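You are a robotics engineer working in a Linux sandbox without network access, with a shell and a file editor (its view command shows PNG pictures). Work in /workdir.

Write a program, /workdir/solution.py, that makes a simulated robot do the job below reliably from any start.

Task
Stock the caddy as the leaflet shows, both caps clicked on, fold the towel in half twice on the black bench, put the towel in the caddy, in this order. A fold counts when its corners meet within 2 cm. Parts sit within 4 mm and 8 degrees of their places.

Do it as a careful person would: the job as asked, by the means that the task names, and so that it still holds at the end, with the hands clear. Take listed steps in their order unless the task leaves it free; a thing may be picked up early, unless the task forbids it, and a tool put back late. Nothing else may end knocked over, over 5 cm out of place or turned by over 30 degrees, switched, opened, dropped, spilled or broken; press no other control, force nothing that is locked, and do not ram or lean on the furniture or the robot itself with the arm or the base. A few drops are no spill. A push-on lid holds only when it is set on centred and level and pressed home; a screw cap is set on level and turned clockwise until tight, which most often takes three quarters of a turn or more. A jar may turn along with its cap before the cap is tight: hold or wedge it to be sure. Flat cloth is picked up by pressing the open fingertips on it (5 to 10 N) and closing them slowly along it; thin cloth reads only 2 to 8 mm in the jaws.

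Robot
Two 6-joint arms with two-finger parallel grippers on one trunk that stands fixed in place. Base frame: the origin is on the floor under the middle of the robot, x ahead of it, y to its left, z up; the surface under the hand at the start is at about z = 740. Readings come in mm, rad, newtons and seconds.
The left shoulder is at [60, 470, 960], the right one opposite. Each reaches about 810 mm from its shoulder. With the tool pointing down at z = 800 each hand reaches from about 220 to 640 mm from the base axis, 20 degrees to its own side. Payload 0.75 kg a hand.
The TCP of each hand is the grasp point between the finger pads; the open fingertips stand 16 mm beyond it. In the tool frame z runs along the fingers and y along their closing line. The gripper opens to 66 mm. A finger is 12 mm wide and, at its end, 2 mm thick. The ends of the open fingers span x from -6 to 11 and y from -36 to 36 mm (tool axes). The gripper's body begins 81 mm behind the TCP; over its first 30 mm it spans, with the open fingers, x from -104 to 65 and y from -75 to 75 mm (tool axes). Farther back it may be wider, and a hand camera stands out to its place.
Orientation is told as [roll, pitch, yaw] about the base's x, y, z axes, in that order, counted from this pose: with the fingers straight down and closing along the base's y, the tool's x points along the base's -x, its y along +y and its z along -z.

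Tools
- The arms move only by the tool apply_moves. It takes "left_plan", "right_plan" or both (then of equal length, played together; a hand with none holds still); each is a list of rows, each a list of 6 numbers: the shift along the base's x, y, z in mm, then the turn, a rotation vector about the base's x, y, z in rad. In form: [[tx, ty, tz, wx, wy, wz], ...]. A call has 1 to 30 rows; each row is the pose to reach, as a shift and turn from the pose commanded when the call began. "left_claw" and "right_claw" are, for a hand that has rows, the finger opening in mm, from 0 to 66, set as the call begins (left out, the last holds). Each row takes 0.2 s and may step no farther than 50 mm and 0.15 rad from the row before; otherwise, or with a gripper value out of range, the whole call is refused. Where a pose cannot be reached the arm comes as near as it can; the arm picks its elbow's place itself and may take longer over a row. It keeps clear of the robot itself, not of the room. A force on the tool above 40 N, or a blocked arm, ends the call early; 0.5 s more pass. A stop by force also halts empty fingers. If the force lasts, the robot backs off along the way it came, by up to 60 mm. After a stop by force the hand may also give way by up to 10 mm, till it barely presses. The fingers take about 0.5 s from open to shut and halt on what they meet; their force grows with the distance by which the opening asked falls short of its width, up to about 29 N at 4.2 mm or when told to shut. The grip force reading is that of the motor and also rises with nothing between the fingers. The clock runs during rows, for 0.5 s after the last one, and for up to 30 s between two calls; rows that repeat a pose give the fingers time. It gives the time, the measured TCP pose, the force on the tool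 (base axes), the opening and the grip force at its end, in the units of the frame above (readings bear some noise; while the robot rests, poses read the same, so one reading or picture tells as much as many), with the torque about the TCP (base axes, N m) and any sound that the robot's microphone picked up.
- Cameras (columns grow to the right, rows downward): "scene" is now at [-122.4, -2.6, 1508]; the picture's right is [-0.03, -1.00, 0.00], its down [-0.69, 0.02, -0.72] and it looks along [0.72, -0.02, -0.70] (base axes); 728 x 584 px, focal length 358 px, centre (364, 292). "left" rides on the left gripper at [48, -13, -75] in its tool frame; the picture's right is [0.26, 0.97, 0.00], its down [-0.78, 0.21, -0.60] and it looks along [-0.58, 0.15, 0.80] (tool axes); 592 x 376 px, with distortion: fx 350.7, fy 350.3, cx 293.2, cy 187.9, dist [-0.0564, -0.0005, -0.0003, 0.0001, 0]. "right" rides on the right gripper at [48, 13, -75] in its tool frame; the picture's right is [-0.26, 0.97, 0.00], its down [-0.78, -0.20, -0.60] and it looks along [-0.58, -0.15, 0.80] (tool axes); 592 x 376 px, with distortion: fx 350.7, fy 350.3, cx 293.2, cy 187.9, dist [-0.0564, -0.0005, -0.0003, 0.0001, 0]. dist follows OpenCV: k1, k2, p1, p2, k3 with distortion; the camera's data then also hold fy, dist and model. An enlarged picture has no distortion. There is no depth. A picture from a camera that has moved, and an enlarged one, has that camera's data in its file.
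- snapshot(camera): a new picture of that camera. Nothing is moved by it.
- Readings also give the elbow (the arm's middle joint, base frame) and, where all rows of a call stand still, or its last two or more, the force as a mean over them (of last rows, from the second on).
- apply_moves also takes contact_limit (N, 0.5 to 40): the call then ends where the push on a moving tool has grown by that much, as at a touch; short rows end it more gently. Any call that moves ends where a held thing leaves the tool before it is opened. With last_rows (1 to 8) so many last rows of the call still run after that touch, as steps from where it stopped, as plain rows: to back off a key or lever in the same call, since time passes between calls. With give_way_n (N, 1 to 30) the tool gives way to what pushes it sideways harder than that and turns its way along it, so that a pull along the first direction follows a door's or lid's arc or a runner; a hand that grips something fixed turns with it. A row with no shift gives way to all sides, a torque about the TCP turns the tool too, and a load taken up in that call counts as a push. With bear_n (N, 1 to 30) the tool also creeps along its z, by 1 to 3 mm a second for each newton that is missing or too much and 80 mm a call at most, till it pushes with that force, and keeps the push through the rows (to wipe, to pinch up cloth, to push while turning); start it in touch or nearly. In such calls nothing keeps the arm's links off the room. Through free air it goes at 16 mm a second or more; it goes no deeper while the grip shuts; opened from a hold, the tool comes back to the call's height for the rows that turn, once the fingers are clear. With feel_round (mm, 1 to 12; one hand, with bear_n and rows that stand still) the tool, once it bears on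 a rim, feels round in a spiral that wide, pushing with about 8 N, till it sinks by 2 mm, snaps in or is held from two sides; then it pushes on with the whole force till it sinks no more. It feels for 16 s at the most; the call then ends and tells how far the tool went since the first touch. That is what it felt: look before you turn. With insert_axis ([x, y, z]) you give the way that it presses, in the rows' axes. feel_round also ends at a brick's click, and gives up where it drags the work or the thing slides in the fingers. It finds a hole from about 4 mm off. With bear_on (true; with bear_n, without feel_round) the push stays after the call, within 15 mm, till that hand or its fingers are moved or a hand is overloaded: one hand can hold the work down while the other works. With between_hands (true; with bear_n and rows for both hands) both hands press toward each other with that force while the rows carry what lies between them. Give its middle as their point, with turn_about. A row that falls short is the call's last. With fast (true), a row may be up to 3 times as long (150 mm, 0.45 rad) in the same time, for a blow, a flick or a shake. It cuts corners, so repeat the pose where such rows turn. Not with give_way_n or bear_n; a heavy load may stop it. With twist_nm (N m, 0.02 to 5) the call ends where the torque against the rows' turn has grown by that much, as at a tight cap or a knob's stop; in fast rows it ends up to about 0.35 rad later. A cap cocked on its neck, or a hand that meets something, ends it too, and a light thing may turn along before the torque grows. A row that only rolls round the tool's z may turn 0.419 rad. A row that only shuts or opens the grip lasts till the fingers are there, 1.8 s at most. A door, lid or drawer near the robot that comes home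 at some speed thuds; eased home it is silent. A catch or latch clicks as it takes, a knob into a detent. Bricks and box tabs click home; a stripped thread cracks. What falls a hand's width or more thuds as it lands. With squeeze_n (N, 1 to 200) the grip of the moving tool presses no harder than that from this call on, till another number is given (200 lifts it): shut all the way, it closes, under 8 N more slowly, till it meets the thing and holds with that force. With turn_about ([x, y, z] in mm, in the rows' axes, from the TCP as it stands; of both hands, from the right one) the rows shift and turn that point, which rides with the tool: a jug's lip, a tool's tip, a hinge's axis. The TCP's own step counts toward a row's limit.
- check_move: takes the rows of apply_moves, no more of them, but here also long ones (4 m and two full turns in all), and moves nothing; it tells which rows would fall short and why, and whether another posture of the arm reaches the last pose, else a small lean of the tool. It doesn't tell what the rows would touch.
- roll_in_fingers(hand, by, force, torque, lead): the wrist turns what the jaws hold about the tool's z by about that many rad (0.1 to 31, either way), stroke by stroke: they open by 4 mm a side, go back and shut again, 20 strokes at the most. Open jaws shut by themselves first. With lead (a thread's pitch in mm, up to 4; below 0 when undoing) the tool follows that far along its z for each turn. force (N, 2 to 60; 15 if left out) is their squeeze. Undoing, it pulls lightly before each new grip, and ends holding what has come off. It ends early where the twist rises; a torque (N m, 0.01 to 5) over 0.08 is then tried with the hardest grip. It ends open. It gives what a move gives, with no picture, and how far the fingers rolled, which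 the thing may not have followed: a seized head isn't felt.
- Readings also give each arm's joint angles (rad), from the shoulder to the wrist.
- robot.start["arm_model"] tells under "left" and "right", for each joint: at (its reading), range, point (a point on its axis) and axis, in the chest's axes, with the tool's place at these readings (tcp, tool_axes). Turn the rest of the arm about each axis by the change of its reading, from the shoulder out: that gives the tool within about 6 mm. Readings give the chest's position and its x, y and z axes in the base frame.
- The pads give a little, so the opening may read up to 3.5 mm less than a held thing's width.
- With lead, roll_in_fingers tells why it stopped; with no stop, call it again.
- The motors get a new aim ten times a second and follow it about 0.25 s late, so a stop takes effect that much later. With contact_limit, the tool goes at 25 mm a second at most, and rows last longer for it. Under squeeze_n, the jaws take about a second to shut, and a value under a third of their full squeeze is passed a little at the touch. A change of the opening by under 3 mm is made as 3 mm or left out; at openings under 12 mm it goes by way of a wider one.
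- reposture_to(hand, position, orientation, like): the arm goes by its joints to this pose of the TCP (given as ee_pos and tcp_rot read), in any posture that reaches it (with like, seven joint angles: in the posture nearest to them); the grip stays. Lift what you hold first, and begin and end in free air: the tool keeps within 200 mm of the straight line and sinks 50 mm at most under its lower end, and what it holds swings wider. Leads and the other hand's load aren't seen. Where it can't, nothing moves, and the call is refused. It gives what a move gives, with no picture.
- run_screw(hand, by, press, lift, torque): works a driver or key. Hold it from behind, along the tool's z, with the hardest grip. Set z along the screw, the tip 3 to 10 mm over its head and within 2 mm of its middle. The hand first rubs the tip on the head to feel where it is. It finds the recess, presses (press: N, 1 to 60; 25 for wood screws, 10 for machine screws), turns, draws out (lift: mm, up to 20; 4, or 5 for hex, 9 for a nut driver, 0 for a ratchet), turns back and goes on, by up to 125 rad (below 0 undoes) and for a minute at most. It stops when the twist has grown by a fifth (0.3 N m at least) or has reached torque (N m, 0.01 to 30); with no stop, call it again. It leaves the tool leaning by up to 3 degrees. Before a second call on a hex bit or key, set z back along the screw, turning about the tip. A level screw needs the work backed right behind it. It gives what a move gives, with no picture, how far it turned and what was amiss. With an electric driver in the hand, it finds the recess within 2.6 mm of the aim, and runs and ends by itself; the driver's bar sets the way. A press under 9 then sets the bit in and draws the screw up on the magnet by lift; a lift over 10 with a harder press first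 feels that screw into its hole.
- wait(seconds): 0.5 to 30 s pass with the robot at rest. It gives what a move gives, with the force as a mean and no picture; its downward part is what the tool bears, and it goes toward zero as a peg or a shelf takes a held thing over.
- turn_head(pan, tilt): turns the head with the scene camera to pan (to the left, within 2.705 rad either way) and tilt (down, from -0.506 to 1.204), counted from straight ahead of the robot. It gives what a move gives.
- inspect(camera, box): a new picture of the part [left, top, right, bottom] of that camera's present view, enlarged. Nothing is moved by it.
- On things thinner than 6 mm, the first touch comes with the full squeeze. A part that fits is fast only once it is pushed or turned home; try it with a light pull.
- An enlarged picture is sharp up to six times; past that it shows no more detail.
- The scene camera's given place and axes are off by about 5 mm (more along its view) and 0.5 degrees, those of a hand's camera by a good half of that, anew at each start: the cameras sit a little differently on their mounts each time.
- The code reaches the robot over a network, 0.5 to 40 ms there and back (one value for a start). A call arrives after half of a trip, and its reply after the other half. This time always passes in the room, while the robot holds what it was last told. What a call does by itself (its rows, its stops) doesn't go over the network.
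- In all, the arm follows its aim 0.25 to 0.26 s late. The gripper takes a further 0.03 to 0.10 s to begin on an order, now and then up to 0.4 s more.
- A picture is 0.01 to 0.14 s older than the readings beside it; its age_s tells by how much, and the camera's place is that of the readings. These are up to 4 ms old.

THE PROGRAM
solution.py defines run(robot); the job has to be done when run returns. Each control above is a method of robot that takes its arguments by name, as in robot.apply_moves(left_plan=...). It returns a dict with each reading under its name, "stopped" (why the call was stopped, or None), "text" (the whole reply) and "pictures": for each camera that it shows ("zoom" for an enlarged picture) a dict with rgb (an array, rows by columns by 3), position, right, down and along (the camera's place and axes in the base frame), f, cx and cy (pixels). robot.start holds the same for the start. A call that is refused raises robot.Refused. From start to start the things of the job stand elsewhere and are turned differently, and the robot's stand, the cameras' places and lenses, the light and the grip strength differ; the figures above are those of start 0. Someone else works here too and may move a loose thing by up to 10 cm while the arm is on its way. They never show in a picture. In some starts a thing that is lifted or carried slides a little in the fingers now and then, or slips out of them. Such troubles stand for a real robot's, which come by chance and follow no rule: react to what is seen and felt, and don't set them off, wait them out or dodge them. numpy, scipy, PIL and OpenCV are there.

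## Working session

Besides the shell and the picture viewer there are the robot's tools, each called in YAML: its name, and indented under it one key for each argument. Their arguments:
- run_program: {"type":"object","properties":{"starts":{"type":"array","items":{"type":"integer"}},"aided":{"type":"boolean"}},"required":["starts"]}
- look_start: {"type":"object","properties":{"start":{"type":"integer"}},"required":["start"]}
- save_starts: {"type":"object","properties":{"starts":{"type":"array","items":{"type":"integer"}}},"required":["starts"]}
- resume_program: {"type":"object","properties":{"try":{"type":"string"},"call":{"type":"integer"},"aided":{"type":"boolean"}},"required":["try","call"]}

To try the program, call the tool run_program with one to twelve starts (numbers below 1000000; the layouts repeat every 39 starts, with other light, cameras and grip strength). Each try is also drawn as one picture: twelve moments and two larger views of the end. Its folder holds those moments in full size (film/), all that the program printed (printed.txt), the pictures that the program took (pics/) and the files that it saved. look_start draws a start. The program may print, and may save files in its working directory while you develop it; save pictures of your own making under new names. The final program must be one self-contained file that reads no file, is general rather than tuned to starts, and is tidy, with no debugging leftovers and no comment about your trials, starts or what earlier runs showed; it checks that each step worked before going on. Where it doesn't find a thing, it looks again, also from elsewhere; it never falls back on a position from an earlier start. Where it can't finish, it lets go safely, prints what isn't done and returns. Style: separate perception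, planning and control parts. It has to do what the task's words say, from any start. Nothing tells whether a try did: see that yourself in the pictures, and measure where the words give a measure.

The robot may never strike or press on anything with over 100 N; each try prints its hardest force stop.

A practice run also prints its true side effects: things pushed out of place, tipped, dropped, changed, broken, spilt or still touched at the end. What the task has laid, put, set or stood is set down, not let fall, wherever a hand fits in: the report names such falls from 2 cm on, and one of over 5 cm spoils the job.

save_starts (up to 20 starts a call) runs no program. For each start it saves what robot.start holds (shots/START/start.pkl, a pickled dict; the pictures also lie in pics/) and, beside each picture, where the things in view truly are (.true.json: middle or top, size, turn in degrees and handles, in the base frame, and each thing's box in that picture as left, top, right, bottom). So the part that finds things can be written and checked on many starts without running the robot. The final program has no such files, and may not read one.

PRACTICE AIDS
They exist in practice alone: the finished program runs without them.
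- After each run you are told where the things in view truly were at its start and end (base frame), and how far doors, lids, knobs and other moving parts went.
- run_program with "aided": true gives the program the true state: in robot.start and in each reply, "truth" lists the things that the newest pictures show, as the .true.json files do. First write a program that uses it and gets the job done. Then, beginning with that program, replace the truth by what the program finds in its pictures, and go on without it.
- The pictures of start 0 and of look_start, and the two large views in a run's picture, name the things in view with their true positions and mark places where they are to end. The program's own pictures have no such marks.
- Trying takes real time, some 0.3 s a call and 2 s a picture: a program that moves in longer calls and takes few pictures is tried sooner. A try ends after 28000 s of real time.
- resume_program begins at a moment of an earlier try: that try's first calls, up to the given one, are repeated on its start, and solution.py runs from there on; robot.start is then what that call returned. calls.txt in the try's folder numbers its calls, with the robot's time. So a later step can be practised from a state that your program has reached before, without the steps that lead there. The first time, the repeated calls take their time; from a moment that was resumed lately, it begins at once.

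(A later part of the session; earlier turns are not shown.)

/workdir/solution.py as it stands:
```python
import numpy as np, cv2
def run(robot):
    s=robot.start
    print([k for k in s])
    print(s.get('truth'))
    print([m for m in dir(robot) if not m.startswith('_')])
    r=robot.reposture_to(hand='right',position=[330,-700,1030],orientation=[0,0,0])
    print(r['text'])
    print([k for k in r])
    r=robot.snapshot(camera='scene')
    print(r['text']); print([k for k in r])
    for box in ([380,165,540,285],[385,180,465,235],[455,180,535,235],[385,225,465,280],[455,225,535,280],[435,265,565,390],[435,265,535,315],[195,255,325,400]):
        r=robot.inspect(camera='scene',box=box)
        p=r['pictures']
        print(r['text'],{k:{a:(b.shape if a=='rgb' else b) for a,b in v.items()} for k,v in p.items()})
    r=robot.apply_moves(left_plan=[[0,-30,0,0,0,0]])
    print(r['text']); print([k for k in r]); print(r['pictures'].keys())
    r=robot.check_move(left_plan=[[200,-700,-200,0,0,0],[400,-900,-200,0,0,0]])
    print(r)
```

```bash
cd /workdir/runs/004_start0; ls -R; cat calls.txt; tail -n +2 printed.txt | cut -c1-700 | tail -n +2| head -150
```

```text
.:
calls.txt
film
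film.png
pics
printed.txt
solution.py

./film:
00_0s.png
01_0s.png
02_0s.png
03_2s.png
04_2s.png
05_2s.png
06_2s.png
07_2s.png
08_2s.png
09_3s.png
10_3s.png
11_3s.png

./pics:
000_left.json
000_left.png
000_right.json
000_right.png
000_scene.json
000_scene.png
002_scene.json
002_scene.png
003_zoom.json
003_zoom.png
004_zoom.json
004_zoom.png
005_zoom.json
005_zoom.png
006_zoom.json
006_zoom.png
007_zoom.json
007_zoom.png
008_zoom.json
008_zoom.png
009_zoom.json
009_zoom.png
010_zoom.json
010_zoom.png
1 2.3 s reposture_to
2 2.3 s snapshot
3 2.4 s inspect
4 2.4 s inspect
5 2.4 s inspect
6 2.5 s inspect
7 2.5 s inspect
8 2.5 s inspect
9 2.5 s inspect
10 2.6 s inspect
11 3.3 s apply_moves
12 3.4 s check_move
['Refused', 'start']
time_s: 2.3
left_ee_pos: [330.8, 712.6, 1035.8]
left_tcp_rot: [-0.012, 0.019, 0.002]
left_force: [0.5, 0.7, -0.7]
left_ft_torque: [-0.1, 0.01, -0.01]
left_opening: 66.0
left_grip_force: 0.0
left_joint angles: [-0.73, 0.031, 0.0, 1.614, -0.003, 1.52, -0.728]
left_elbow: [112.0, 516.2, 1258.0]
right_ee_pos: [400.5, -571.5, 1016.9]
right_tcp_rot: [0.065, 0.007, 0.269]
right_force: [-6.6, 2.4, -1.1]
right_ft_torque: [-0.22, -0.04, 0.04]
right_opening: 66.0
right_grip_force: 0.1
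right_joint angles: [-0.316, 0.024, 0.0, 1.688, 0.051, 1.471, -0.592]
right_elbow: [123.1, -491.0, 1257.9]
chest position: [0.0, 0.1, 960.0]
chest axes: [[1.0, -0.0007, 0.0], [0.0007, 1.0, -0.0002], [0.0, 0.0002, 1.0]]
head pan, tilt: [-0.031, 0.77]
stops so far: 1
stopped (right hand): the arm was blocked (hand on something outside); the commanded pose is now the measured one
['stopped', 'text', 'time_s', 'left_ee_pos', 'left_tcp_rot', 'left_force', 'left_ft_torque', 'left_opening', 'left_grip_force', 'left_joint angles', 'left_elbow', 'right_ee_pos', 'right_tcp_rot', 'right_force', 'right_ft_torque', 'right_opening', 'right_grip_force', 'right_joint angles', 'right_elbow', 'chest position', 'chest axes', 'head pan, tilt', 'stops so far', 'stopped (right hand)', 'truth', 'pictures']
taken
['stopped', 'text', 'taken', 'truth', 'pictures']
4.55 times; it has an f, cx and cy of its own {'zoom': {'position': array([-122.5,   -2.5, 1508. ]), 'right': array([-3.120e-02, -9.995e-01,  1.000e-04]), 'down': array([-0.695 ,  0.0216, -0.7187]), 'along': array([ 0.7184, -0.0225, -0.6953]), 'f': 1628.2, 'cx': -72.8, 'cy': 596.8, 'age_s': 0.016, 'rgb': (584, 728, 3)}}
9.10 times; it has an f, cx and cy of its own {'zoom': {'position': array([-122.6,   -2.6, 1508. ]), 'right': array([-3.110e-02, -9.995e-01,  1.000e-04]), 'down': array([-0.6949,  0.0216, -0.7187]), 'along': array([ 0.7184, -0.0224, -0.6953]), 'f': 3256.4, 'cx': -191.1, 'cy': 1060.9, 'age_s': 0.046, 'rgb': (584, 728, 3)}}
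9.10 times; it has an f, cx and cy of its own {'zoom': {'position': array([-122.5,   -2.6, 1508. ]), 'right': array([-3.100e-02, -9.995e-01,  1.000e-04]), 'down': array([-0.695 ,  0.0215, -0.7187]), 'along': array([ 0.7184, -0.0223, -0.6953]), 'f': 3256.4, 'cx': -828.1, 'cy': 1060.9, 'age_s': 0.043, 'rgb': (584, 728, 3)}}
9.10 times; it has an f, cx and cy of its own {'zoom': {'position': array([-122.5,   -2.5, 1508. ]), 'right': array([-3.090e-02, -9.995e-01,  1.000e-04]), 'down': array([-0.695 ,  0.0214, -0.7187]), 'along': array([ 0.7184, -0.0223, -0.6953]), 'f': 3256.4, 'cx': -191.1, 'cy': 651.5, 'age_s': 0.017, 'rgb': (584, 728, 3)}}
9.10 times; it has an f, cx and cy of its own {'zoom': {'position': array([-122.5,   -2.5, 1508. ]), 'right': array([-3.090e-02, -9.995e-01,  1.000e-04]), 'down': array([-0.695 ,  0.0214, -0.7187]), 'along': array([ 0.7184, -0.0223, -0.6953]), 'f': 3256.4, 'cx': -828.1, 'cy': 651.5, 'age_s': 0.047, 'rgb': (584, 728, 3)}}
4.67 times; it has an f, cx and cy of its own {'zoom': {'position': array([-122.5,   -2.5, 1508. ]), 'right': array([-3.090e-02, -9.995e-01,  1.000e-04]), 'down': array([-0.695 ,  0.0214, -0.7187]), 'along': array([ 0.7184, -0.0222, -0.6953]), 'f': 1671.9, 'cx': -271.4, 'cy': 126.1, 'age_s': 0.043, 'rgb': (584, 728, 3)}}
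7.28 times; it has an f, cx and cy of its own {'zoom': {'position': array([-122.5,   -2.5, 1508. ]), 'right': array([-3.080e-02, -9.995e-01,  1.000e-04]), 'down': array([-0.695 ,  0.0214, -0.7187]), 'along': array([ 0.7184, -0.0222, -0.6953]), 'f': 2605.1, 'cx': -516.9, 'cy': 306.6, 'age_s': 0.04, 'rgb': (584, 728, 3)}}
4.03 times; it has an f, cx and cy of its own {'zoom': {'position': array([-122.5,   -2.5, 1508. ]), 'right': array([-3.080e-02, -9.995e-01,  1.000e-04]), 'down': array([-0.695 ,  0.0214, -0.7187]), 'along': array([ 0.7184, -0.0222, -0.6953]), 'f': 1441.3, 'cx': 782.9, 'cy': 149.0, 'age_s': 0.047, 'rgb': (584, 728, 3)}}
time_s: 3.3
left_ee_pos: [332.3, 683.6, 1034.5]
left_tcp_rot: [-0.014, 0.023, 0.0]
left_force: [6.4, 4.9, 2.3]
left_ft_torque: [-0.07, 0.08, -0.09]
left_opening: 66.0
left_grip_force: 0.0
left_joint angles: [-0.663, -0.023, 0.0, 1.682, -0.003, 1.508, -0.665]
left_elbow: [101.9, 503.0, 1260.7]
right_ee_pos: [401.4, -571.7, 1016.3]
right_tcp_rot: [0.064, 0.011, 0.258]
right_force: [-6.3, 2.8, -1.4]
right_ft_torque: [-0.22, -0.14, 0.07]
right_opening: 66.0
right_grip_force: 0.0
right_joint angles: [-0.316, 0.028, 0.0, 1.684, 0.047, 1.473, -0.581]
right_elbow: [124.8, -490.9, 1258.0]
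left joints allow a turn about the tool's z of: [2.269, -3.665]
chest position: [0.1, 0.2, 960.0]
chest axes: [[1.0, 0.0, 0.0], [0.0, 1.0, -0.0001], [0.0, 0.0001, 1.0]]
head pan, tilt: [-0.031, 0.77]
stops so far: 1
['stopped', 'text', 'time_s', 'left_ee_pos', 'left_tcp_rot', 'left_force', 'left_ft_torque', 'left_opening', 'left_grip_force', 'left_joint angles', 'left_elbow', 'right_ee_pos', 'right_tcp_rot', 'right_force', 'right_ft_torque', 'right_opening', 'right_grip_force', 'right_joint angles', 'right_elbow', "left joints allow a turn about the tool's z of", 'chest position', 'chest axes', 'head pan, tilt', 'stops so far', 'truth', 'pictures']
dict_keys([])
{'stopped': None, 'text': 'left hand would fall short: row 1, 2 (row 1: the arm is stretched; short by 101.0 mm and 0.0 rad; no clear posture reaches the last pose from here)', 'left hand would fall short': 'row 1, 2 (row 1: the arm is stretched; short by 101.0 mm and 0.0 rad; no clear posture reaches the last pose from here)', 'truth': [{'name': 'round brush', 'centre': [511.0, 266.0, 768.0], 'size': [44.0, 44.0, 56.0], 'yaw': -21.0, 'tilt': 0, 'foot_top_z': [740.0, 796.0]}, {'name': 'red tape roll', 'centre': [463.0, 371.0, 749.0], 'size': [52.0, 52.0, 19.0], 'yaw': 154.0, 'tilt': 0, 'foot_top_z': [740.0, 759.0]}, {'name': 'blue tape roll', 'centre': [693.0, 206.0, 749.0], 'size': [52.0, 5
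```

View /workdir/runs/004_start0/pics/003_zoom.png

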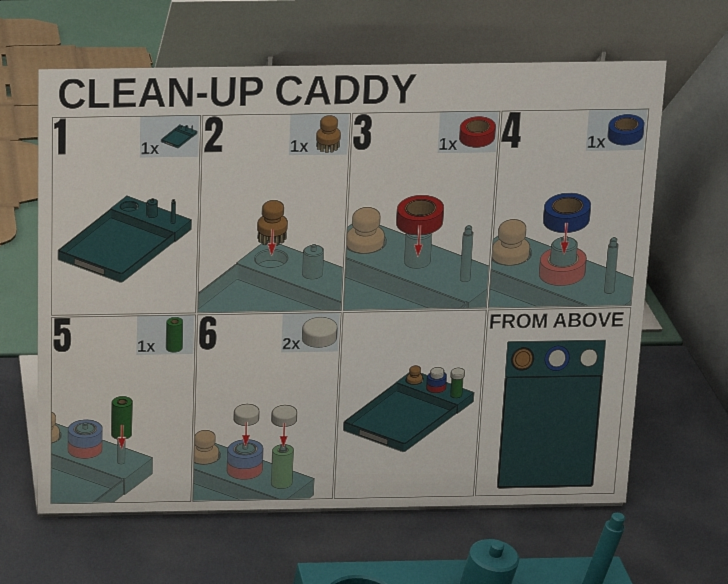

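View /workdir/runs/004_start0/pics/008_zoom.png

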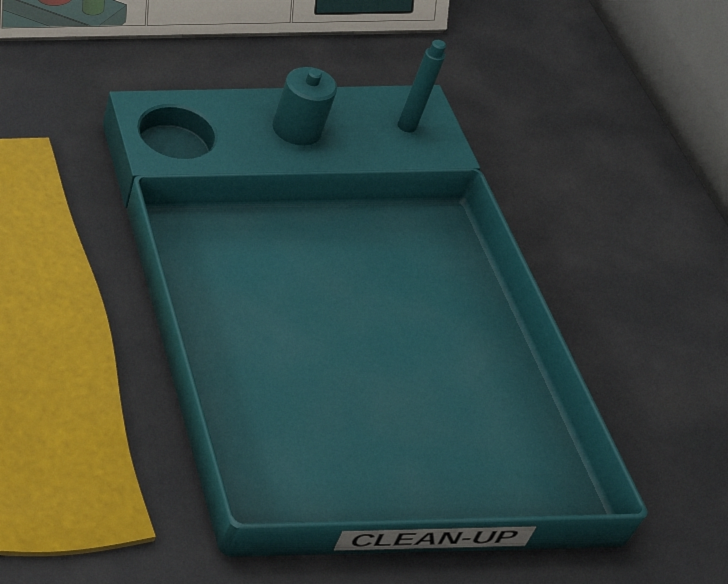

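View /workdir/runs/004_start0/pics/010_zoom.png

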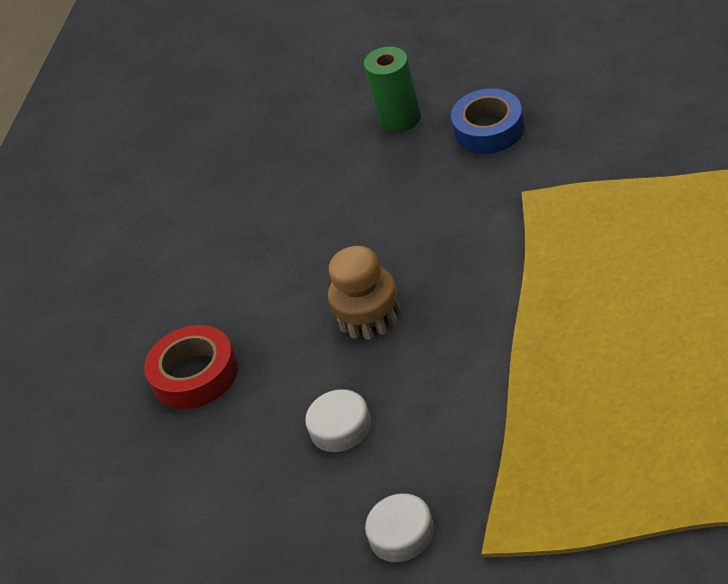

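View /workdir/runs/004_start0/film.png

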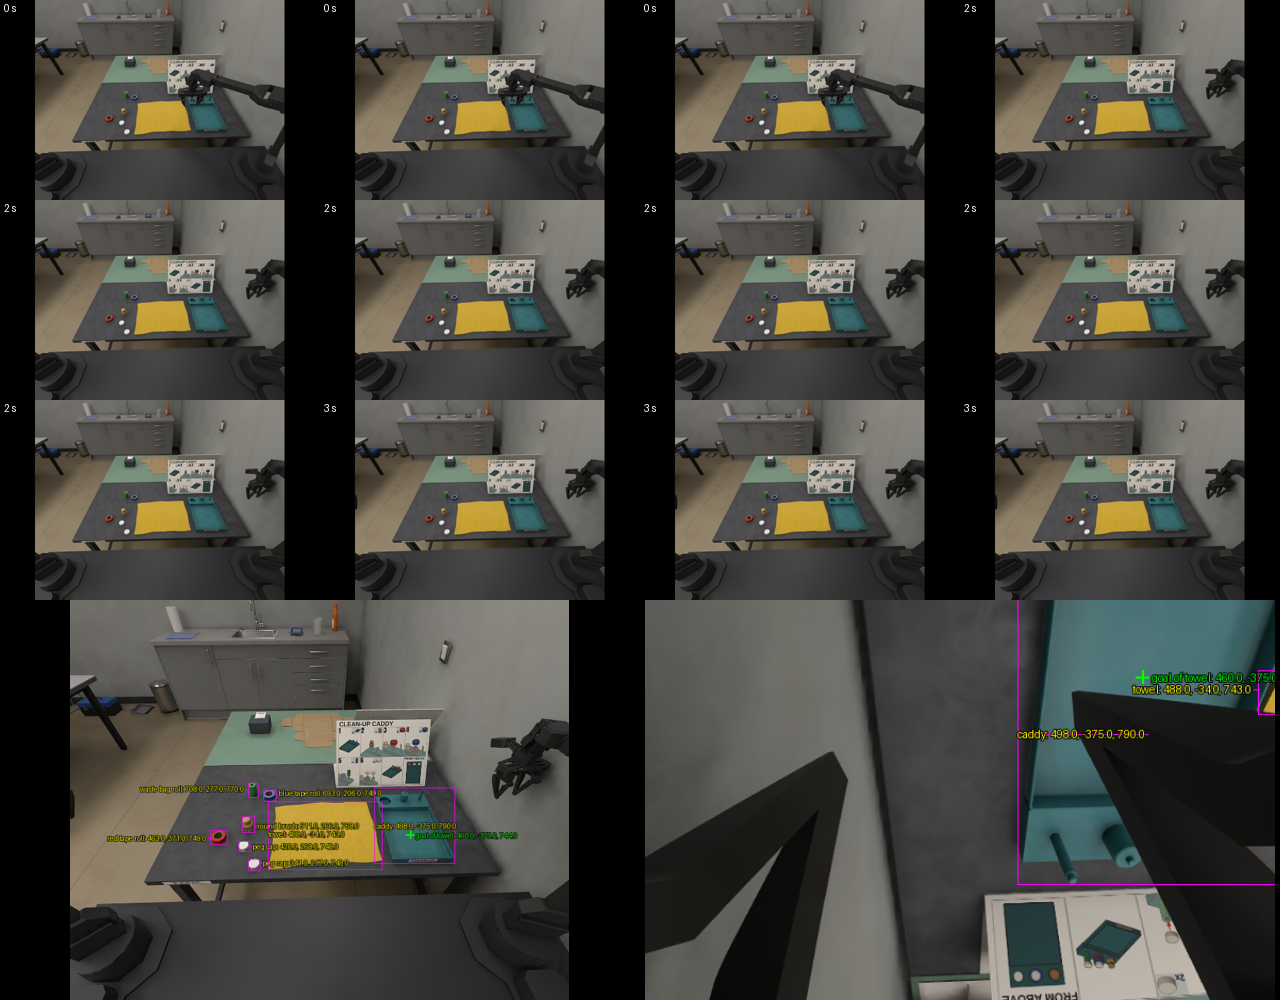

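```bash
mkdir -p /workdir/dev; cd /workdir
cat > dev/base.py <<'E'
import numpy as np, cv2, json, time, pickle
from scipy.spatial.transform import Rotation as Rot
R0=np.diag([-1.,1,-1])
SH={'left':np.array([60,470,960.]),'right':np.array([60,-470,960.])}
def rpy2R(r): return Rot.from_euler('xyz',r).as_matrix()@R0
def rv(R): return Rot.from_matrix(R).as_rotvec()
def ex(w): return Rot.from_rotvec(w).as_matrix()
def ori(yaw,lean=0.,roll=0.):
    "yaw about z, lean: fingers point outward (+x at yaw 0)"
    return ex([0,0,yaw])@ex([0,-lean,0])@ex([roll,0,0])@R0
def azim(h,p): return np.arctan2(p[1]-SH[h][1],p[0]-SH[h][0])
LOG=open('log.txt','w')
def log(*a):
    print(*[np.round(x,2).tolist() if isinstance(x,(np.ndarray,float)) else x for x in a],file=LOG,flush=True)
class Bot:
    def __init__(s,robot):
        s.r=robot; s.last=robot.start; s.n=0; s.rec=[]
        s.cmd={h:[s.pos(h),s.rot(h)] for h in SH}
    def pos(s,h): return np.array(s.last[h+'_ee_pos'],float)
    def rot(s,h): return rpy2R(s.last[h+'_tcp_rot'])
    def call(s,name,**k):
        t=time.time(); r=getattr(s.r,name)(**k); s.n+=1
        if 'left_ee_pos' in r: s.last=r
        s.rec.append(dict(n=s.n,name=name,k=k,r={a:b for a,b in r.items() if a!='pictures'},state={a:b for a,b in s.last.items() if a not in('pictures','truth','text')},dt=time.time()-t,cmd={h:[x.copy() for x in s.cmd[h]] for h in SH}))
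        if 'truth' in r: s.truth=r['truth']
        return r
    def save(s): pickle.dump(s.rec,open('rec.pkl','wb'))
    def path(s,paths,step=40.,turn=0.12,hold=0,**k):
        "paths: hand -> list of (p,R) commanded waypoints, equal length"
        hs=list(paths); rows={h:[] for h in hs}; cur={h:s.cmd[h] for h in hs}
        for i in range(len(paths[hs[0]])):
            n=1
            for h in hs:
                p,R=paths[h][i]; n=max(n,int(np.ceil(np.linalg.norm(p-cur[h][0])/step)),int(np.ceil(np.linalg.norm(rv(R@cur[h][1].T))/turn)))
            for h in hs:
                p,R=paths[h][i]; w=rv(R@cur[h][1].T)
                for j in range(1,n+1): rows[h].append((cur[h][0]+(p-cur[h][0])*j/n,ex(w*j/n)@cur[h][1]))
                cur[h]=(np.array(p,float),R)
        for h in hs: rows[h]+=[rows[h][-1]]*hold
        N=len(rows[hs[0]])
        for a in range(0,N,30):
            kk=dict(k)
            for h in hs:
                kk[h+'_plan']=[[float(x) for x in (*(p-s.cmd[h][0]),*rv(R@s.cmd[h][1].T))] for p,R in rows[h][a:a+30]]
                s.cmd[h]=list(rows[h][min(a+30,N)-1])
            r=s.call('apply_moves',**kk)
            extra=[l for l in r['text'].split('\n') if not l.startswith(('left_','right_','chest','head','time','left j','right j','stops so'))]
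            for h in hs:
                log(s.n,h,'t',r['time_s'],'cmd',s.cmd[h][0],'err',s.pos(h)-s.cmd[h][0],np.degrees(rv(s.rot(h)@s.cmd[h][1].T)),'F',r[h+'_force'],'op',r[h+'_opening'],r[h+'_grip_force'],extra)
            if r['stopped']:
                for h in hs: s.cmd[h]=[s.pos(h),s.rot(h)]
                break
        return r
    def move(s,h,p,R=None,**k): return s.path({h:[(np.array(p,float),s.cmd[h][1] if R is None else R)]},**k)
    def goto(s,h,p,R,n=2,**k):
        p=np.array(p,float)
        s.move(h,p,R,**k)
        for i in range(n):
            s.move(h,s.cmd[h][0]+p-s.pos(h),R@s.rot(h).T@s.cmd[h][1])
    def grip(s,h,w,**k): return s.move(h,s.cmd[h][0],**{h+'_claw':w},**k)
    def snap(s,c): return s.call('snapshot',camera=c)['pictures'][c]
    def zoom(s,c,box): return s.call('inspect',camera=c,box=[int(round(b)) for b in box])['pictures']['zoom']
def proj(c,P):
    d=np.asarray(P,float)-c['position']; z=d@c['along']
    return np.stack([c['cx']+c['f']*(d@c['right'])/z,c['cy']+c['f']*(d@c['down'])/z],-1)
def box_of(c,P,m=4):
    u=proj(c,P); H,W=c['rgb'].shape[:2]
    return [max(0,u[:,0].min()-m),max(0,u[:,1].min()-m),min(W,u[:,0].max()+m),min(H,u[:,1].max()+m)]
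def thing(tr,name,key=None): return [t for t in tr if t['name']==name and (key is None or key in t)]
E
cat > dev/e1.py <<'E'
def run(robot):
    b=Bot(robot); tr=robot.start['truth']
    json.dump(tr,open('truth.json','w'))
    b.path({'right':[(np.array([300,-470,1020.]),ori(0))],'left':[(np.array([300,560,1020.]),ori(0))]})
    c=b.snap('scene'); json.dump(b.truth,open('truth2.json','w'))
    bx,by,_=thing(b.truth,'black bench')[0]['top']; cx,cy,_=thing(b.truth,'caddy','top')[0]['top']
    b.zoom('scene',box_of(c,[[cx+230,cy+250,740],[cx+230,cy-200,740],[cx+400,cy+250,1020],[cx+400,cy-200,1020]]))
    b.zoom('scene',box_of(c,[[cx-130,cy+115,740],[cx-130,cy-115,770],[cx+210,cy+115,770],[cx+210,cy-115,850]]))
    b.zoom('scene',box_of(c,[[cx+110,cy+115,740],[cx+110,cy-115,770],[cx+210,cy+115,770],[cx+210,cy-115,850]]))
    b.zoom('scene',box_of(c,[[bx-320,by+570,740],[bx-320,by+200,740],[bx+220,by+570,800],[bx+220,by+170,800]]))
    b.zoom('scene',box_of(c,[[bx-330,by+270,740],[bx-330,by-270,740],[bx+100,by+270,740],[bx+100,by-270,740]]))
    b.save()
E
cat > mk.sh <<'E'
#!/bin/bash
cd /workdir; f=""; for a in "$@"; do f="$f dev/$a.py"; done; cat $f > solution.py; python3 -m py_compile solution.py
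E
chmod +x mk.sh; ./mk.sh base e1
```

```text
(no output)
```

run_program:
  starts: [1,3,5,6,8,35]
  aided: true

```text
start 1: the program ran to its end; ended at 2 s after 7 calls; force stops 0; side effects: none; picture: runs/005_start1/film.png
truly, at the start (base frame, mm): round brush middle [244.0, 275.0, 768.0], turned 168.0 degrees; red tape roll middle [540.0, 407.0, 749.0], turned -113.0 degrees; blue tape roll middle [335.0, 242.0, 749.0], turned -109.0 degrees; waste bag roll middle [310.0, 405.0, 770.0], turned 28.0 degrees; peg cap middle [614.0, 235.0, 748.0], turned -56.0 degrees; peg cap middle [620.0, 350.0, 748.0], turned 21.0 degrees; towel middle [419.0, -24.0, 743.0], its own corners [[274.0, 190.0, 743.0], [261.0, -212.0, 743.0], [557.0, -231.0, 743.0], [571.0, 170.0, 743.0]], 100% lying open; black bench top [514.0, -30.0, 740.0], turned 0.0 degrees; caddy top [360.0, -375.0, 744.0], turned -90.0 degrees; caddy middle [398.0, -375.0, 790.0], turned -90.0 degrees
truly, at the end (base frame, mm): round brush middle [244.0, 275.0, 768.0], turned 168.0 degrees; red tape roll middle [540.0, 407.0, 749.0], turned -113.0 degrees; blue tape roll middle [335.0, 242.0, 749.0], turned -109.0 degrees; waste bag roll middle [310.0, 405.0, 770.0], turned 28.0 degrees; peg cap middle [614.0, 235.0, 748.0], turned -56.0 degrees; peg cap middle [620.0, 350.0, 748.0], turned 21.0 degrees; towel middle [419.0, -24.0, 743.0], its own corners [[274.0, 190.0, 743.0], [261.0, -212.0, 743.0], [557.0, -231.0, 743.0], [571.0, 170.0, 743.0]], 100% lying open; black bench top [514.0, -30.0, 740.0], turned 0.0 degrees; caddy top [360.0, -375.0, 744.0], turned -90.0 degrees; caddy middle [398.0, -375.0, 790.0], turned -90.0 degrees

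start 3: the program ran to its end; ended at 3 s after 7 calls; force stops 0; side effects: none; picture: runs/005_start3/film.png
truly, at the start (base frame, mm): round brush middle [304.0, 242.0, 768.0], turned -52.0 degrees; red tape roll middle [310.0, 378.0, 749.0], turned -46.0 degrees; blue tape roll middle [644.0, 268.0, 749.0], turned -20.0 degrees; waste bag roll middle [240.0, 462.0, 770.0], turned 151.0 degrees; peg cap middle [223.0, 308.0, 748.0], turned -29.0 degrees; peg cap middle [552.0, 327.0, 748.0], turned 95.0 degrees; towel middle [369.0, -27.0, 743.0], its own corners [[236.0, 195.0, 743.0], [201.0, -206.0, 743.0], [496.0, -241.0, 743.0], [531.0, 159.0, 743.0]], 100% lying open; black bench top [514.0, -30.0, 740.0], turned 0.0 degrees; caddy top [360.0, -375.0, 744.0], turned -90.0 degrees; caddy middle [398.0, -375.0, 790.0], turned -90.0 degrees
truly, at the end (base frame, mm): round brush middle [304.0, 242.0, 768.0], turned -52.0 degrees; red tape roll middle [310.0, 378.0, 749.0], turned -46.0 degrees; blue tape roll middle [644.0, 268.0, 749.0], turned -20.0 degrees; waste bag roll middle [240.0, 462.0, 770.0], turned 151.0 degrees; peg cap middle [223.0, 308.0, 748.0], turned -29.0 degrees; peg cap middle [552.0, 327.0, 748.0], turned 95.0 degrees; towel middle [369.0, -27.0, 743.0], its own corners [[236.0, 195.0, 743.0], [201.0, -206.0, 743.0], [496.0, -241.0, 743.0], [531.0, 159.0, 743.0]], 100% lying open; black bench top [514.0, -30.0, 740.0], turned 0.0 degrees; caddy top [360.0, -375.0, 744.0], turned -90.0 degrees; caddy middle [398.0, -375.0, 790.0], turned -90.0 degrees

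start 5: the program ran to its end; ended at 3 s after 7 calls; force stops 0; side effects: none; picture: runs/005_start5/film.png
truly, at the start (base frame, mm): round brush middle [433.0, 255.0, 768.0], turned -144.0 degrees; red tape roll middle [422.0, 408.0, 749.0], turned 166.0 degrees; blue tape roll middle [577.0, 226.0, 749.0], turned 89.0 degrees; waste bag roll middle [779.0, 289.0, 770.0], turned 166.0 degrees; peg cap middle [588.0, 330.0, 748.0], turned 70.0 degrees; peg cap middle [361.0, 313.0, 748.0], turned -148.0 degrees; towel middle [470.0, 30.0, 743.0], its own corners [[318.0, 240.0, 743.0], [318.0, -162.0, 743.0], [614.0, -172.0, 743.0], [608.0, 226.0, 762.0]], 100% lying open; black bench top [614.0, -30.0, 740.0], turned 0.0 degrees; caddy top [460.0, -375.0, 744.0], turned -90.0 degrees
truly, at the end (base frame, mm): round brush middle [433.0, 255.0, 768.0], turned -144.0 degrees; red tape roll middle [422.0, 408.0, 749.0], turned 166.0 degrees; blue tape roll middle [577.0, 226.0, 749.0], turned 89.0 degrees; waste bag roll middle [779.0, 289.0, 770.0], turned 166.0 degrees; peg cap middle [588.0, 330.0, 748.0], turned 70.0 degrees; peg cap middle [361.0, 313.0, 748.0], turned -148.0 degrees; towel middle [470.0, 30.0, 743.0], its own corners [[318.0, 240.0, 743.0], [318.0, -162.0, 743.0], [614.0, -172.0, 743.0], [608.0, 226.0, 762.0]], 100% lying open; black bench top [614.0, -30.0, 740.0], turned 0.0 degrees; caddy top [460.0, -375.0, 744.0], turned -90.0 degrees; caddy middle [498.0, -375.0, 790.0], turned -90.0 degrees

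start 6: the program ran to its end; ended at 3 s after 7 calls; force stops 0; side effects: none; picture: runs/005_start6/film.png
truly, at the start (base frame, mm): round brush middle [699.0, 375.0, 768.0], turned -165.0 degrees; red tape roll middle [469.0, 461.0, 749.0], turned -81.0 degrees; blue tape roll middle [371.0, 435.0, 749.0], turned -178.0 degrees; waste bag roll middle [388.0, 283.0, 770.0], turned -157.0 degrees; peg cap middle [521.0, 365.0, 748.0], turned -179.0 degrees; peg cap middle [519.0, 273.0, 748.0], turned -126.0 degrees; towel middle [546.0, 5.0, 743.0], its own corners [[395.0, 214.0, 743.0], [394.0, -188.0, 743.0], [691.0, -198.0, 743.0], [691.0, 204.0, 743.0]], 100% lying open; black bench top [664.0, -30.0, 740.0], turned 0.0 degrees; caddy top [510.0, -375.0, 744.0], turned -90.0 degrees
truly, at the end (base frame, mm): round brush middle [699.0, 375.0, 768.0], turned -165.0 degrees; red tape roll middle [469.0, 461.0, 749.0], turned -81.0 degrees; blue tape roll middle [371.0, 435.0, 749.0], turned -178.0 degrees; waste bag roll middle [388.0, 283.0, 770.0], turned -157.0 degrees; peg cap middle [521.0, 365.0, 748.0], turned -179.0 degrees; peg cap middle [519.0, 273.0, 748.0], turned -126.0 degrees; towel middle [546.0, 5.0, 743.0], its own corners [[395.0, 214.0, 743.0], [394.0, -188.0, 743.0], [691.0, -198.0, 743.0], [691.0, 204.0, 743.0]], 100% lying open; black bench top [664.0, -30.0, 740.0], turned 0.0 degrees; caddy top [510.0, -375.0, 744.0], turned -90.0 degrees; caddy middle [548.0, -375.0, 790.0], turned -90.0 degrees

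start 8: the program ran to its end; ended at 3 s after 7 calls; force stops 0; side effects: none; picture: runs/005_start8/film.png
truly, at the start (base frame, mm): round brush middle [308.0, 346.0, 768.0], turned -83.0 degrees; red tape roll middle [541.0, 210.0, 749.0], turned 29.0 degrees; blue tape roll middle [349.0, 269.0, 749.0], turned -37.0 degrees; waste bag roll middle [520.0, 353.0, 770.0], turned 93.0 degrees; peg cap middle [341.0, 163.0, 748.0], turned -89.0 degrees; peg cap middle [448.0, 408.0, 748.0], turned 105.0 degrees; towel middle [477.0, -72.0, 743.0], its own corners [[352.0, 148.0, 758.0], [305.0, -247.0, 743.0], [599.0, -289.0, 743.0], [642.0, 110.0, 743.0]], 100% lying open; black bench top [564.0, -80.0, 740.0], turned 0.0 degrees; caddy top [410.0, -425.0, 744.0], turned -90.0 degrees
truly, at the end (base frame, mm): round brush middle [308.0, 346.0, 768.0], turned -83.0 degrees; red tape roll middle [541.0, 210.0, 749.0], turned 29.0 degrees; blue tape roll middle [349.0, 269.0, 749.0], turned -37.0 degrees; waste bag roll middle [520.0, 353.0, 770.0], turned 93.0 degrees; peg cap middle [341.0, 163.0, 748.0], turned -89.0 degrees; peg cap middle [448.0, 408.0, 748.0], turned 105.0 degrees; towel middle [477.0, -72.0, 743.0], its own corners [[352.0, 148.0, 758.0], [305.0, -247.0, 743.0], [599.0, -289.0, 743.0], [642.0, 110.0, 743.0]], 100% lying open; black bench top [564.0, -80.0, 740.0], turned 0.0 degrees; caddy top [410.0, -425.0, 744.0], turned -90.0 degrees; caddy middle [448.0, -425.0, 790.0], turned -90.0 degrees

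start 35: the program ran to its end; ended at 3 s after 7 calls; force stops 0; side effects: none; picture: runs/005_start35/film.png
truly, at the start (base frame, mm): round brush middle [440.0, 243.0, 768.0], turned 170.0 degrees; red tape roll middle [451.0, 503.0, 749.0], turned -115.0 degrees; blue tape roll middle [672.0, 306.0, 749.0], turned 110.0 degrees; waste bag roll middle [494.0, 333.0, 770.0], turned 121.0 degrees; peg cap middle [352.0, 290.0, 748.0], turned 1.0 degrees; peg cap middle [697.0, 161.0, 748.0], turned -103.0 degrees; towel middle [529.0, 14.0, 743.0], its own corners [[370.0, 218.0, 743.0], [383.0, -184.0, 743.0], [680.0, -184.0, 743.0], [667.0, 218.0, 743.0]], 100% lying open; black bench top [614.0, -30.0, 740.0], turned 0.0 degrees; caddy top [460.0, -375.0, 744.0], turned -90.0 degrees; caddy middle [498.0, -375.0, 790.0], turned -90.0 degrees
truly, at the end (base frame, mm): round brush middle [440.0, 243.0, 768.0], turned 170.0 degrees; red tape roll middle [451.0, 503.0, 749.0], turned -115.0 degrees; blue tape roll middle [672.0, 306.0, 749.0], turned 110.0 degrees; waste bag roll middle [494.0, 333.0, 770.0], turned 121.0 degrees; peg cap middle [352.0, 290.0, 748.0], turned 1.0 degrees; peg cap middle [697.0, 161.0, 748.0], turned -103.0 degrees; towel middle [529.0, 14.0, 743.0], its own corners [[370.0, 218.0, 743.0], [383.0, -184.0, 743.0], [680.0, -184.0, 743.0], [667.0, 218.0, 743.0]], 100% lying open; black bench top [614.0, -30.0, 740.0], turned 0.0 degrees; caddy top [460.0, -375.0, 744.0], turned -90.0 degrees; caddy middle [498.0, -375.0, 790.0], turned -90.0 degrees
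```

```bash
cd /workdir; ls runs; cat runs/*_start5/log.txt; cat > dev/mont.py <<'E'
import sys,cv2,numpy as np,glob
def mont(files,out,cols=3,w=600,label=True):
    ims=[]
    for f in files:
        im=cv2.imread(f) if isinstance(f,str) else f
        im=cv2.resize(im,(w,int(im.shape[0]*w/im.shape[1])),interpolation=cv2.INTER_AREA)
        if label and isinstance(f,str): cv2.putText(im,f.replace('runs/','').replace('pics/','')[-32:-4],(4,16),0,0.5,(0,255,255),1)
        ims.append(im)
    H=max(i.shape[0] for i in ims); ims=[np.pad(i,((0,H-i.shape[0]),(0,0),(0,0))) for i in ims]
    while len(ims)%cols: ims.append(ims[0]*0)
    cv2.imwrite(out,np.vstack([np.hstack(ims[i:i+cols]) for i in range(0,len(ims),cols)]))
if __name__=='__main__': mont(sys.argv[3:],'/workdir/tmp/m.png',int(sys.argv[1]),int(sys.argv[2]))
E
python3 dev/mont.py 3 520 $(ls runs/*/pics/003_zoom.png | tail -6)
```

```text
002_start1
004_start0
005_start1
005_start3
005_start35
005_start5
005_start6
005_start8
1 right t 2.8 cmd [300.0, -470.0, 1020.0] err [-0.7, -0.3, 6.0] [1.03, 0.4, -0.0] F [5.5, 1.4, 2.3] op 66.1 0.1 []
1 left t 2.8 cmd [300.0, 560.0, 1020.0] err [0.0, 2.2, 3.0] [0.17, 0.0, 0.0] F [5.8, 2.7, 1.8] op 66.1 0.1 []
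```

View /workdir/tmp/m.png

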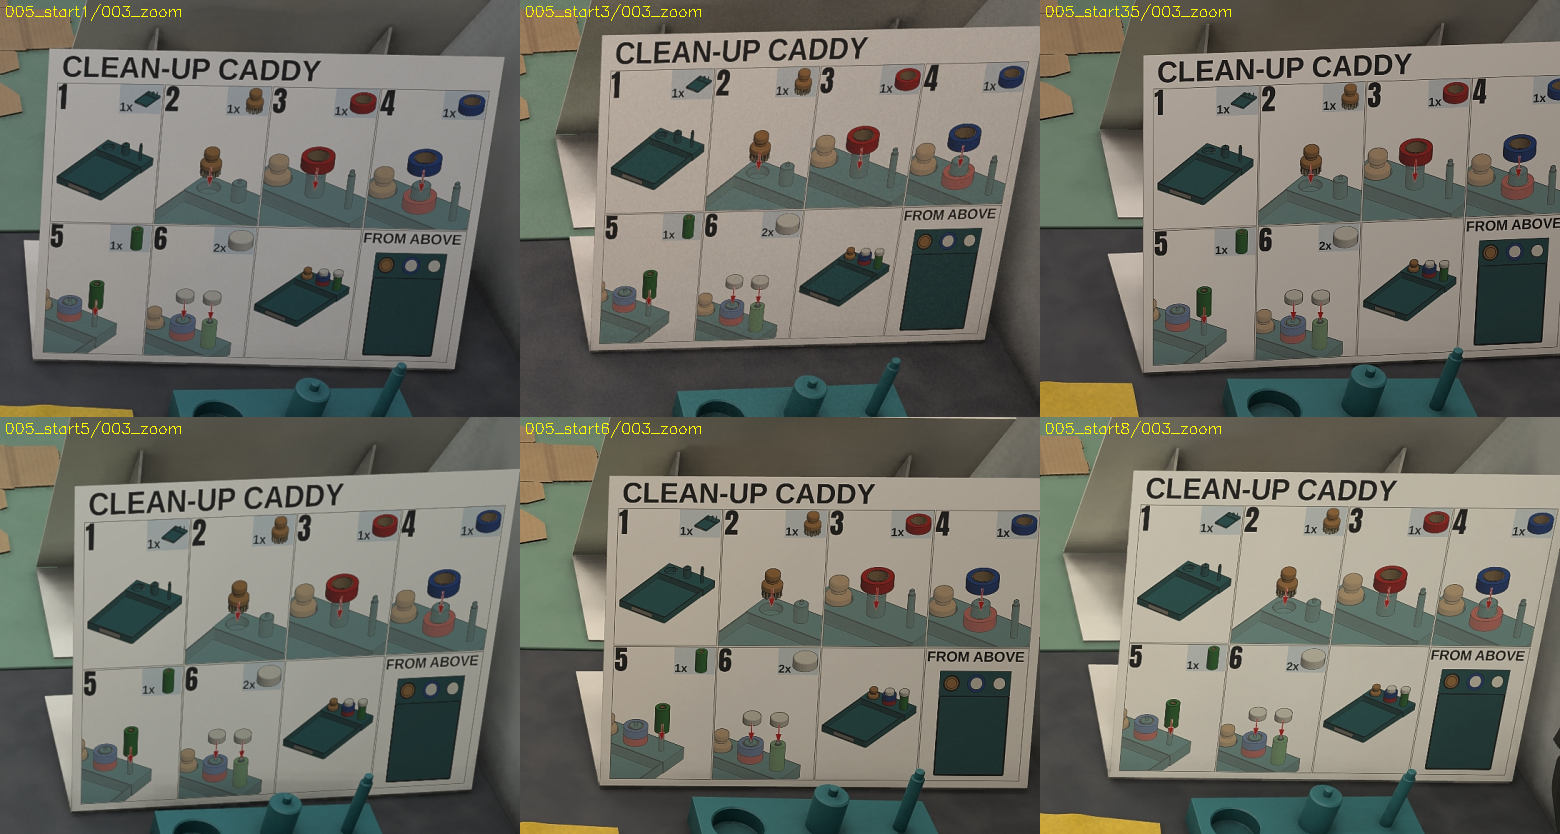

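```bash
cd /workdir; python3 dev/mont.py 3 600 runs/005_start{5,8,3}/pics/006_zoom.png runs/005_start{5,8,3}/pics/005_zoom.png
```

```text
(no output)
```

View /workdir/tmp/m.png

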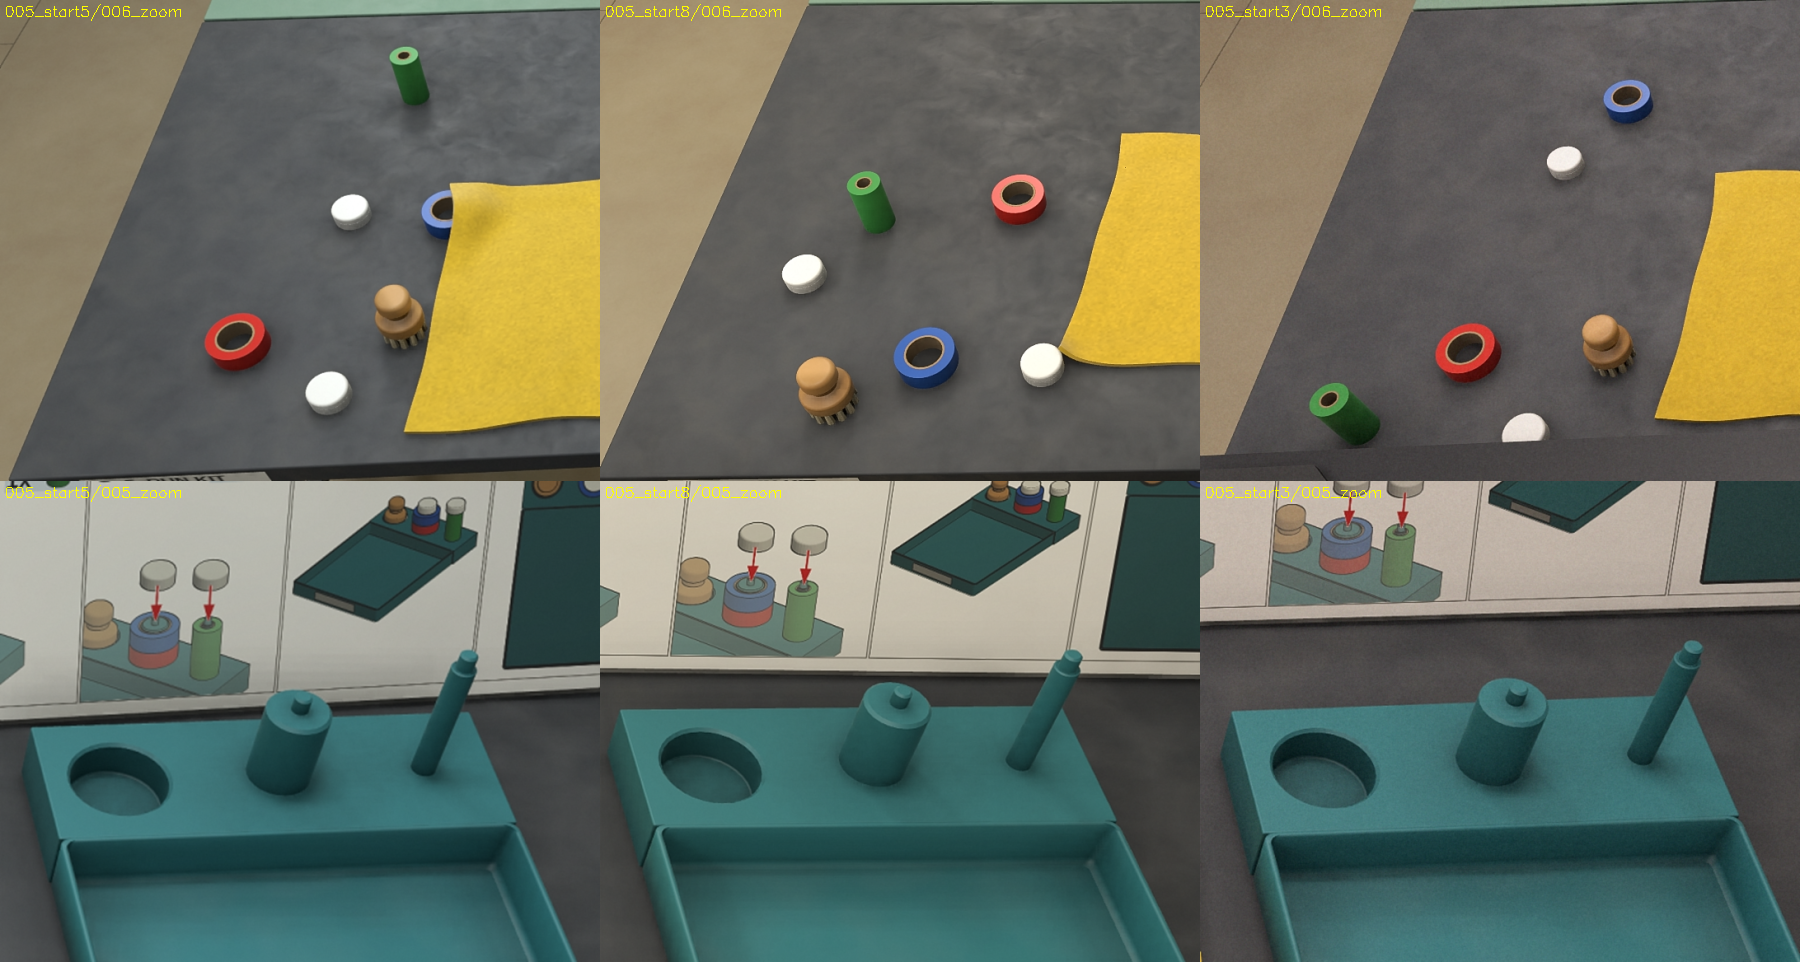

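```bash
cd /workdir; cat > dev/e2.py <<'E'
def run(robot):
    b=Bot(robot); tr=robot.start['truth']
    b.path({'right':[(np.array([300,-470,1020.]),ori(0))],'left':[(np.array([300,560,1020.]),ori(0))]})
    c=b.snap('scene'); json.dump(b.truth,open('truth2.json','w'))
    cx,cy,_=thing(b.truth,'caddy','top')[0]['top']
    b.zoom('scene',box_of(c,[[cx-130,cy+115,740],[cx-130,cy-115,770],[cx+210,cy+115,770],[cx+210,cy-115,850]]))
    px=cx+160
    poses=[([px-200,cy,980],0,0),([px-150,cy,930],0,0),([px-100,cy,900],0,0),([px-60,cy,880],0,0),([px-30,cy,880],0,0.1),([px-30,cy,900],0,0.35),([px-30,cy+70,860],0.2,0.35),([px-30,cy-70,890],0,0.35),
      ([px-100,cy+60,900],-0.4,0.1),([px-100,cy-30,900],0.5,0.1),([px-100,cy+150,900],-0.8,0.1),([px-100,cy,900],0,0),([px-100,cy,950],0,-0.3),([px-100,cy,900],0,0),([px-150,cy,880],0,0.5),([px-100,cy,900],0,0)]
    for p,y,l in poses:
        b.goto('right',p,ori(y,l))
        b.snap('right')
    b.grip('right',30); b.snap('right')
    b.grip('right',0); b.snap('right')
    b.save()
E
./mk.sh base e2
```

```text
(no output)
```

run_program:
  starts: [0,1]
  aided: true

```text
start 0: the program ran to its end; ended at 50 s after 71 calls; force stops 0; side effects: none; picture: runs/006_start0/film.png
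truly, at the start (base frame, mm): round brush middle [511.0, 266.0, 768.0], turned -21.0 degrees; red tape roll middle [463.0, 371.0, 749.0], turned 154.0 degrees; blue tape roll middle [693.0, 206.0, 749.0], turned 159.0 degrees; waste bag roll middle [708.0, 277.0, 770.0], turned 23.0 degrees; peg cap middle [420.0, 268.0, 748.0], turned 67.0 degrees; peg cap middle [341.0, 217.0, 748.0], turned -77.0 degrees; towel middle [488.0, -34.0, 743.0], its own corners [[324.0, 166.0, 743.0], [346.0, -235.0, 743.0], [643.0, -228.0, 743.0], [621.0, 173.0, 743.0]], 100% lying open; black bench top [614.0, -30.0, 740.0], turned 0.0 degrees; caddy top [460.0, -375.0, 744.0], turned -90.0 degrees; caddy middle [498.0, -375.0, 790.0], turned -90.0 degrees
truly, at the end (base frame, mm): round brush middle [511.0, 266.0, 768.0], turned -21.0 degrees; red tape roll middle [463.0, 371.0, 749.0], turned 154.0 degrees; blue tape roll middle [693.0, 206.0, 749.0], turned 159.0 degrees; waste bag roll middle [708.0, 277.0, 770.0], turned 23.0 degrees; peg cap middle [420.0, 268.0, 748.0], turned 67.0 degrees; peg cap middle [341.0, 217.0, 748.0], turned -77.0 degrees; towel middle [488.0, -34.0, 743.0], its own corners [[324.0, 166.0, 743.0], [346.0, -235.0, 743.0], [643.0, -228.0, 743.0], [621.0, 173.0, 743.0]], 100% lying open; black bench top [614.0, -30.0, 740.0], turned 0.0 degrees; caddy top [460.0, -375.0, 744.0], turned -90.0 degrees; caddy middle [498.0, -375.0, 790.0], turned -90.0 degrees; leaflet middle [838.0, -312.0, 873.0], turned -90.0 degrees

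start 1: the program ran to its end; ended at 49 s after 71 calls; force stops 0; side effects: none; picture: runs/006_start1/film.png
truly, at the start (base frame, mm): round brush middle [244.0, 275.0, 768.0], turned 168.0 degrees; red tape roll middle [540.0, 407.0, 749.0], turned -113.0 degrees; blue tape roll middle [335.0, 242.0, 749.0], turned -109.0 degrees; waste bag roll middle [310.0, 405.0, 770.0], turned 28.0 degrees; peg cap middle [614.0, 235.0, 748.0], turned -56.0 degrees; peg cap middle [620.0, 350.0, 748.0], turned 21.0 degrees; towel middle [419.0, -24.0, 743.0], its own corners [[274.0, 190.0, 743.0], [261.0, -212.0, 743.0], [557.0, -231.0, 743.0], [571.0, 170.0, 743.0]], 100% lying open; black bench top [514.0, -30.0, 740.0], turned 0.0 degrees; caddy top [360.0, -375.0, 744.0], turned -90.0 degrees; caddy middle [398.0, -375.0, 790.0], turned -90.0 degrees
truly, at the end (base frame, mm): round brush middle [244.0, 275.0, 768.0], turned 168.0 degrees; red tape roll middle [540.0, 407.0, 749.0], turned -113.0 degrees; blue tape roll middle [335.0, 242.0, 749.0], turned -109.0 degrees; waste bag roll middle [310.0, 405.0, 770.0], turned 28.0 degrees; peg cap middle [614.0, 235.0, 748.0], turned -56.0 degrees; peg cap middle [620.0, 350.0, 748.0], turned 21.0 degrees; towel middle [419.0, -24.0, 743.0], its own corners [[274.0, 190.0, 743.0], [261.0, -212.0, 743.0], [557.0, -231.0, 743.0], [571.0, 170.0, 743.0]], 100% lying open; black bench top [514.0, -30.0, 740.0], turned 0.0 degrees; caddy top [360.0, -375.0, 744.0], turned -90.0 degrees; caddy middle [398.0, -375.0, 790.0], turned -90.0 degrees; leaflet middle [713.0, -358.0, 873.0], turned -93.0 degrees
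```

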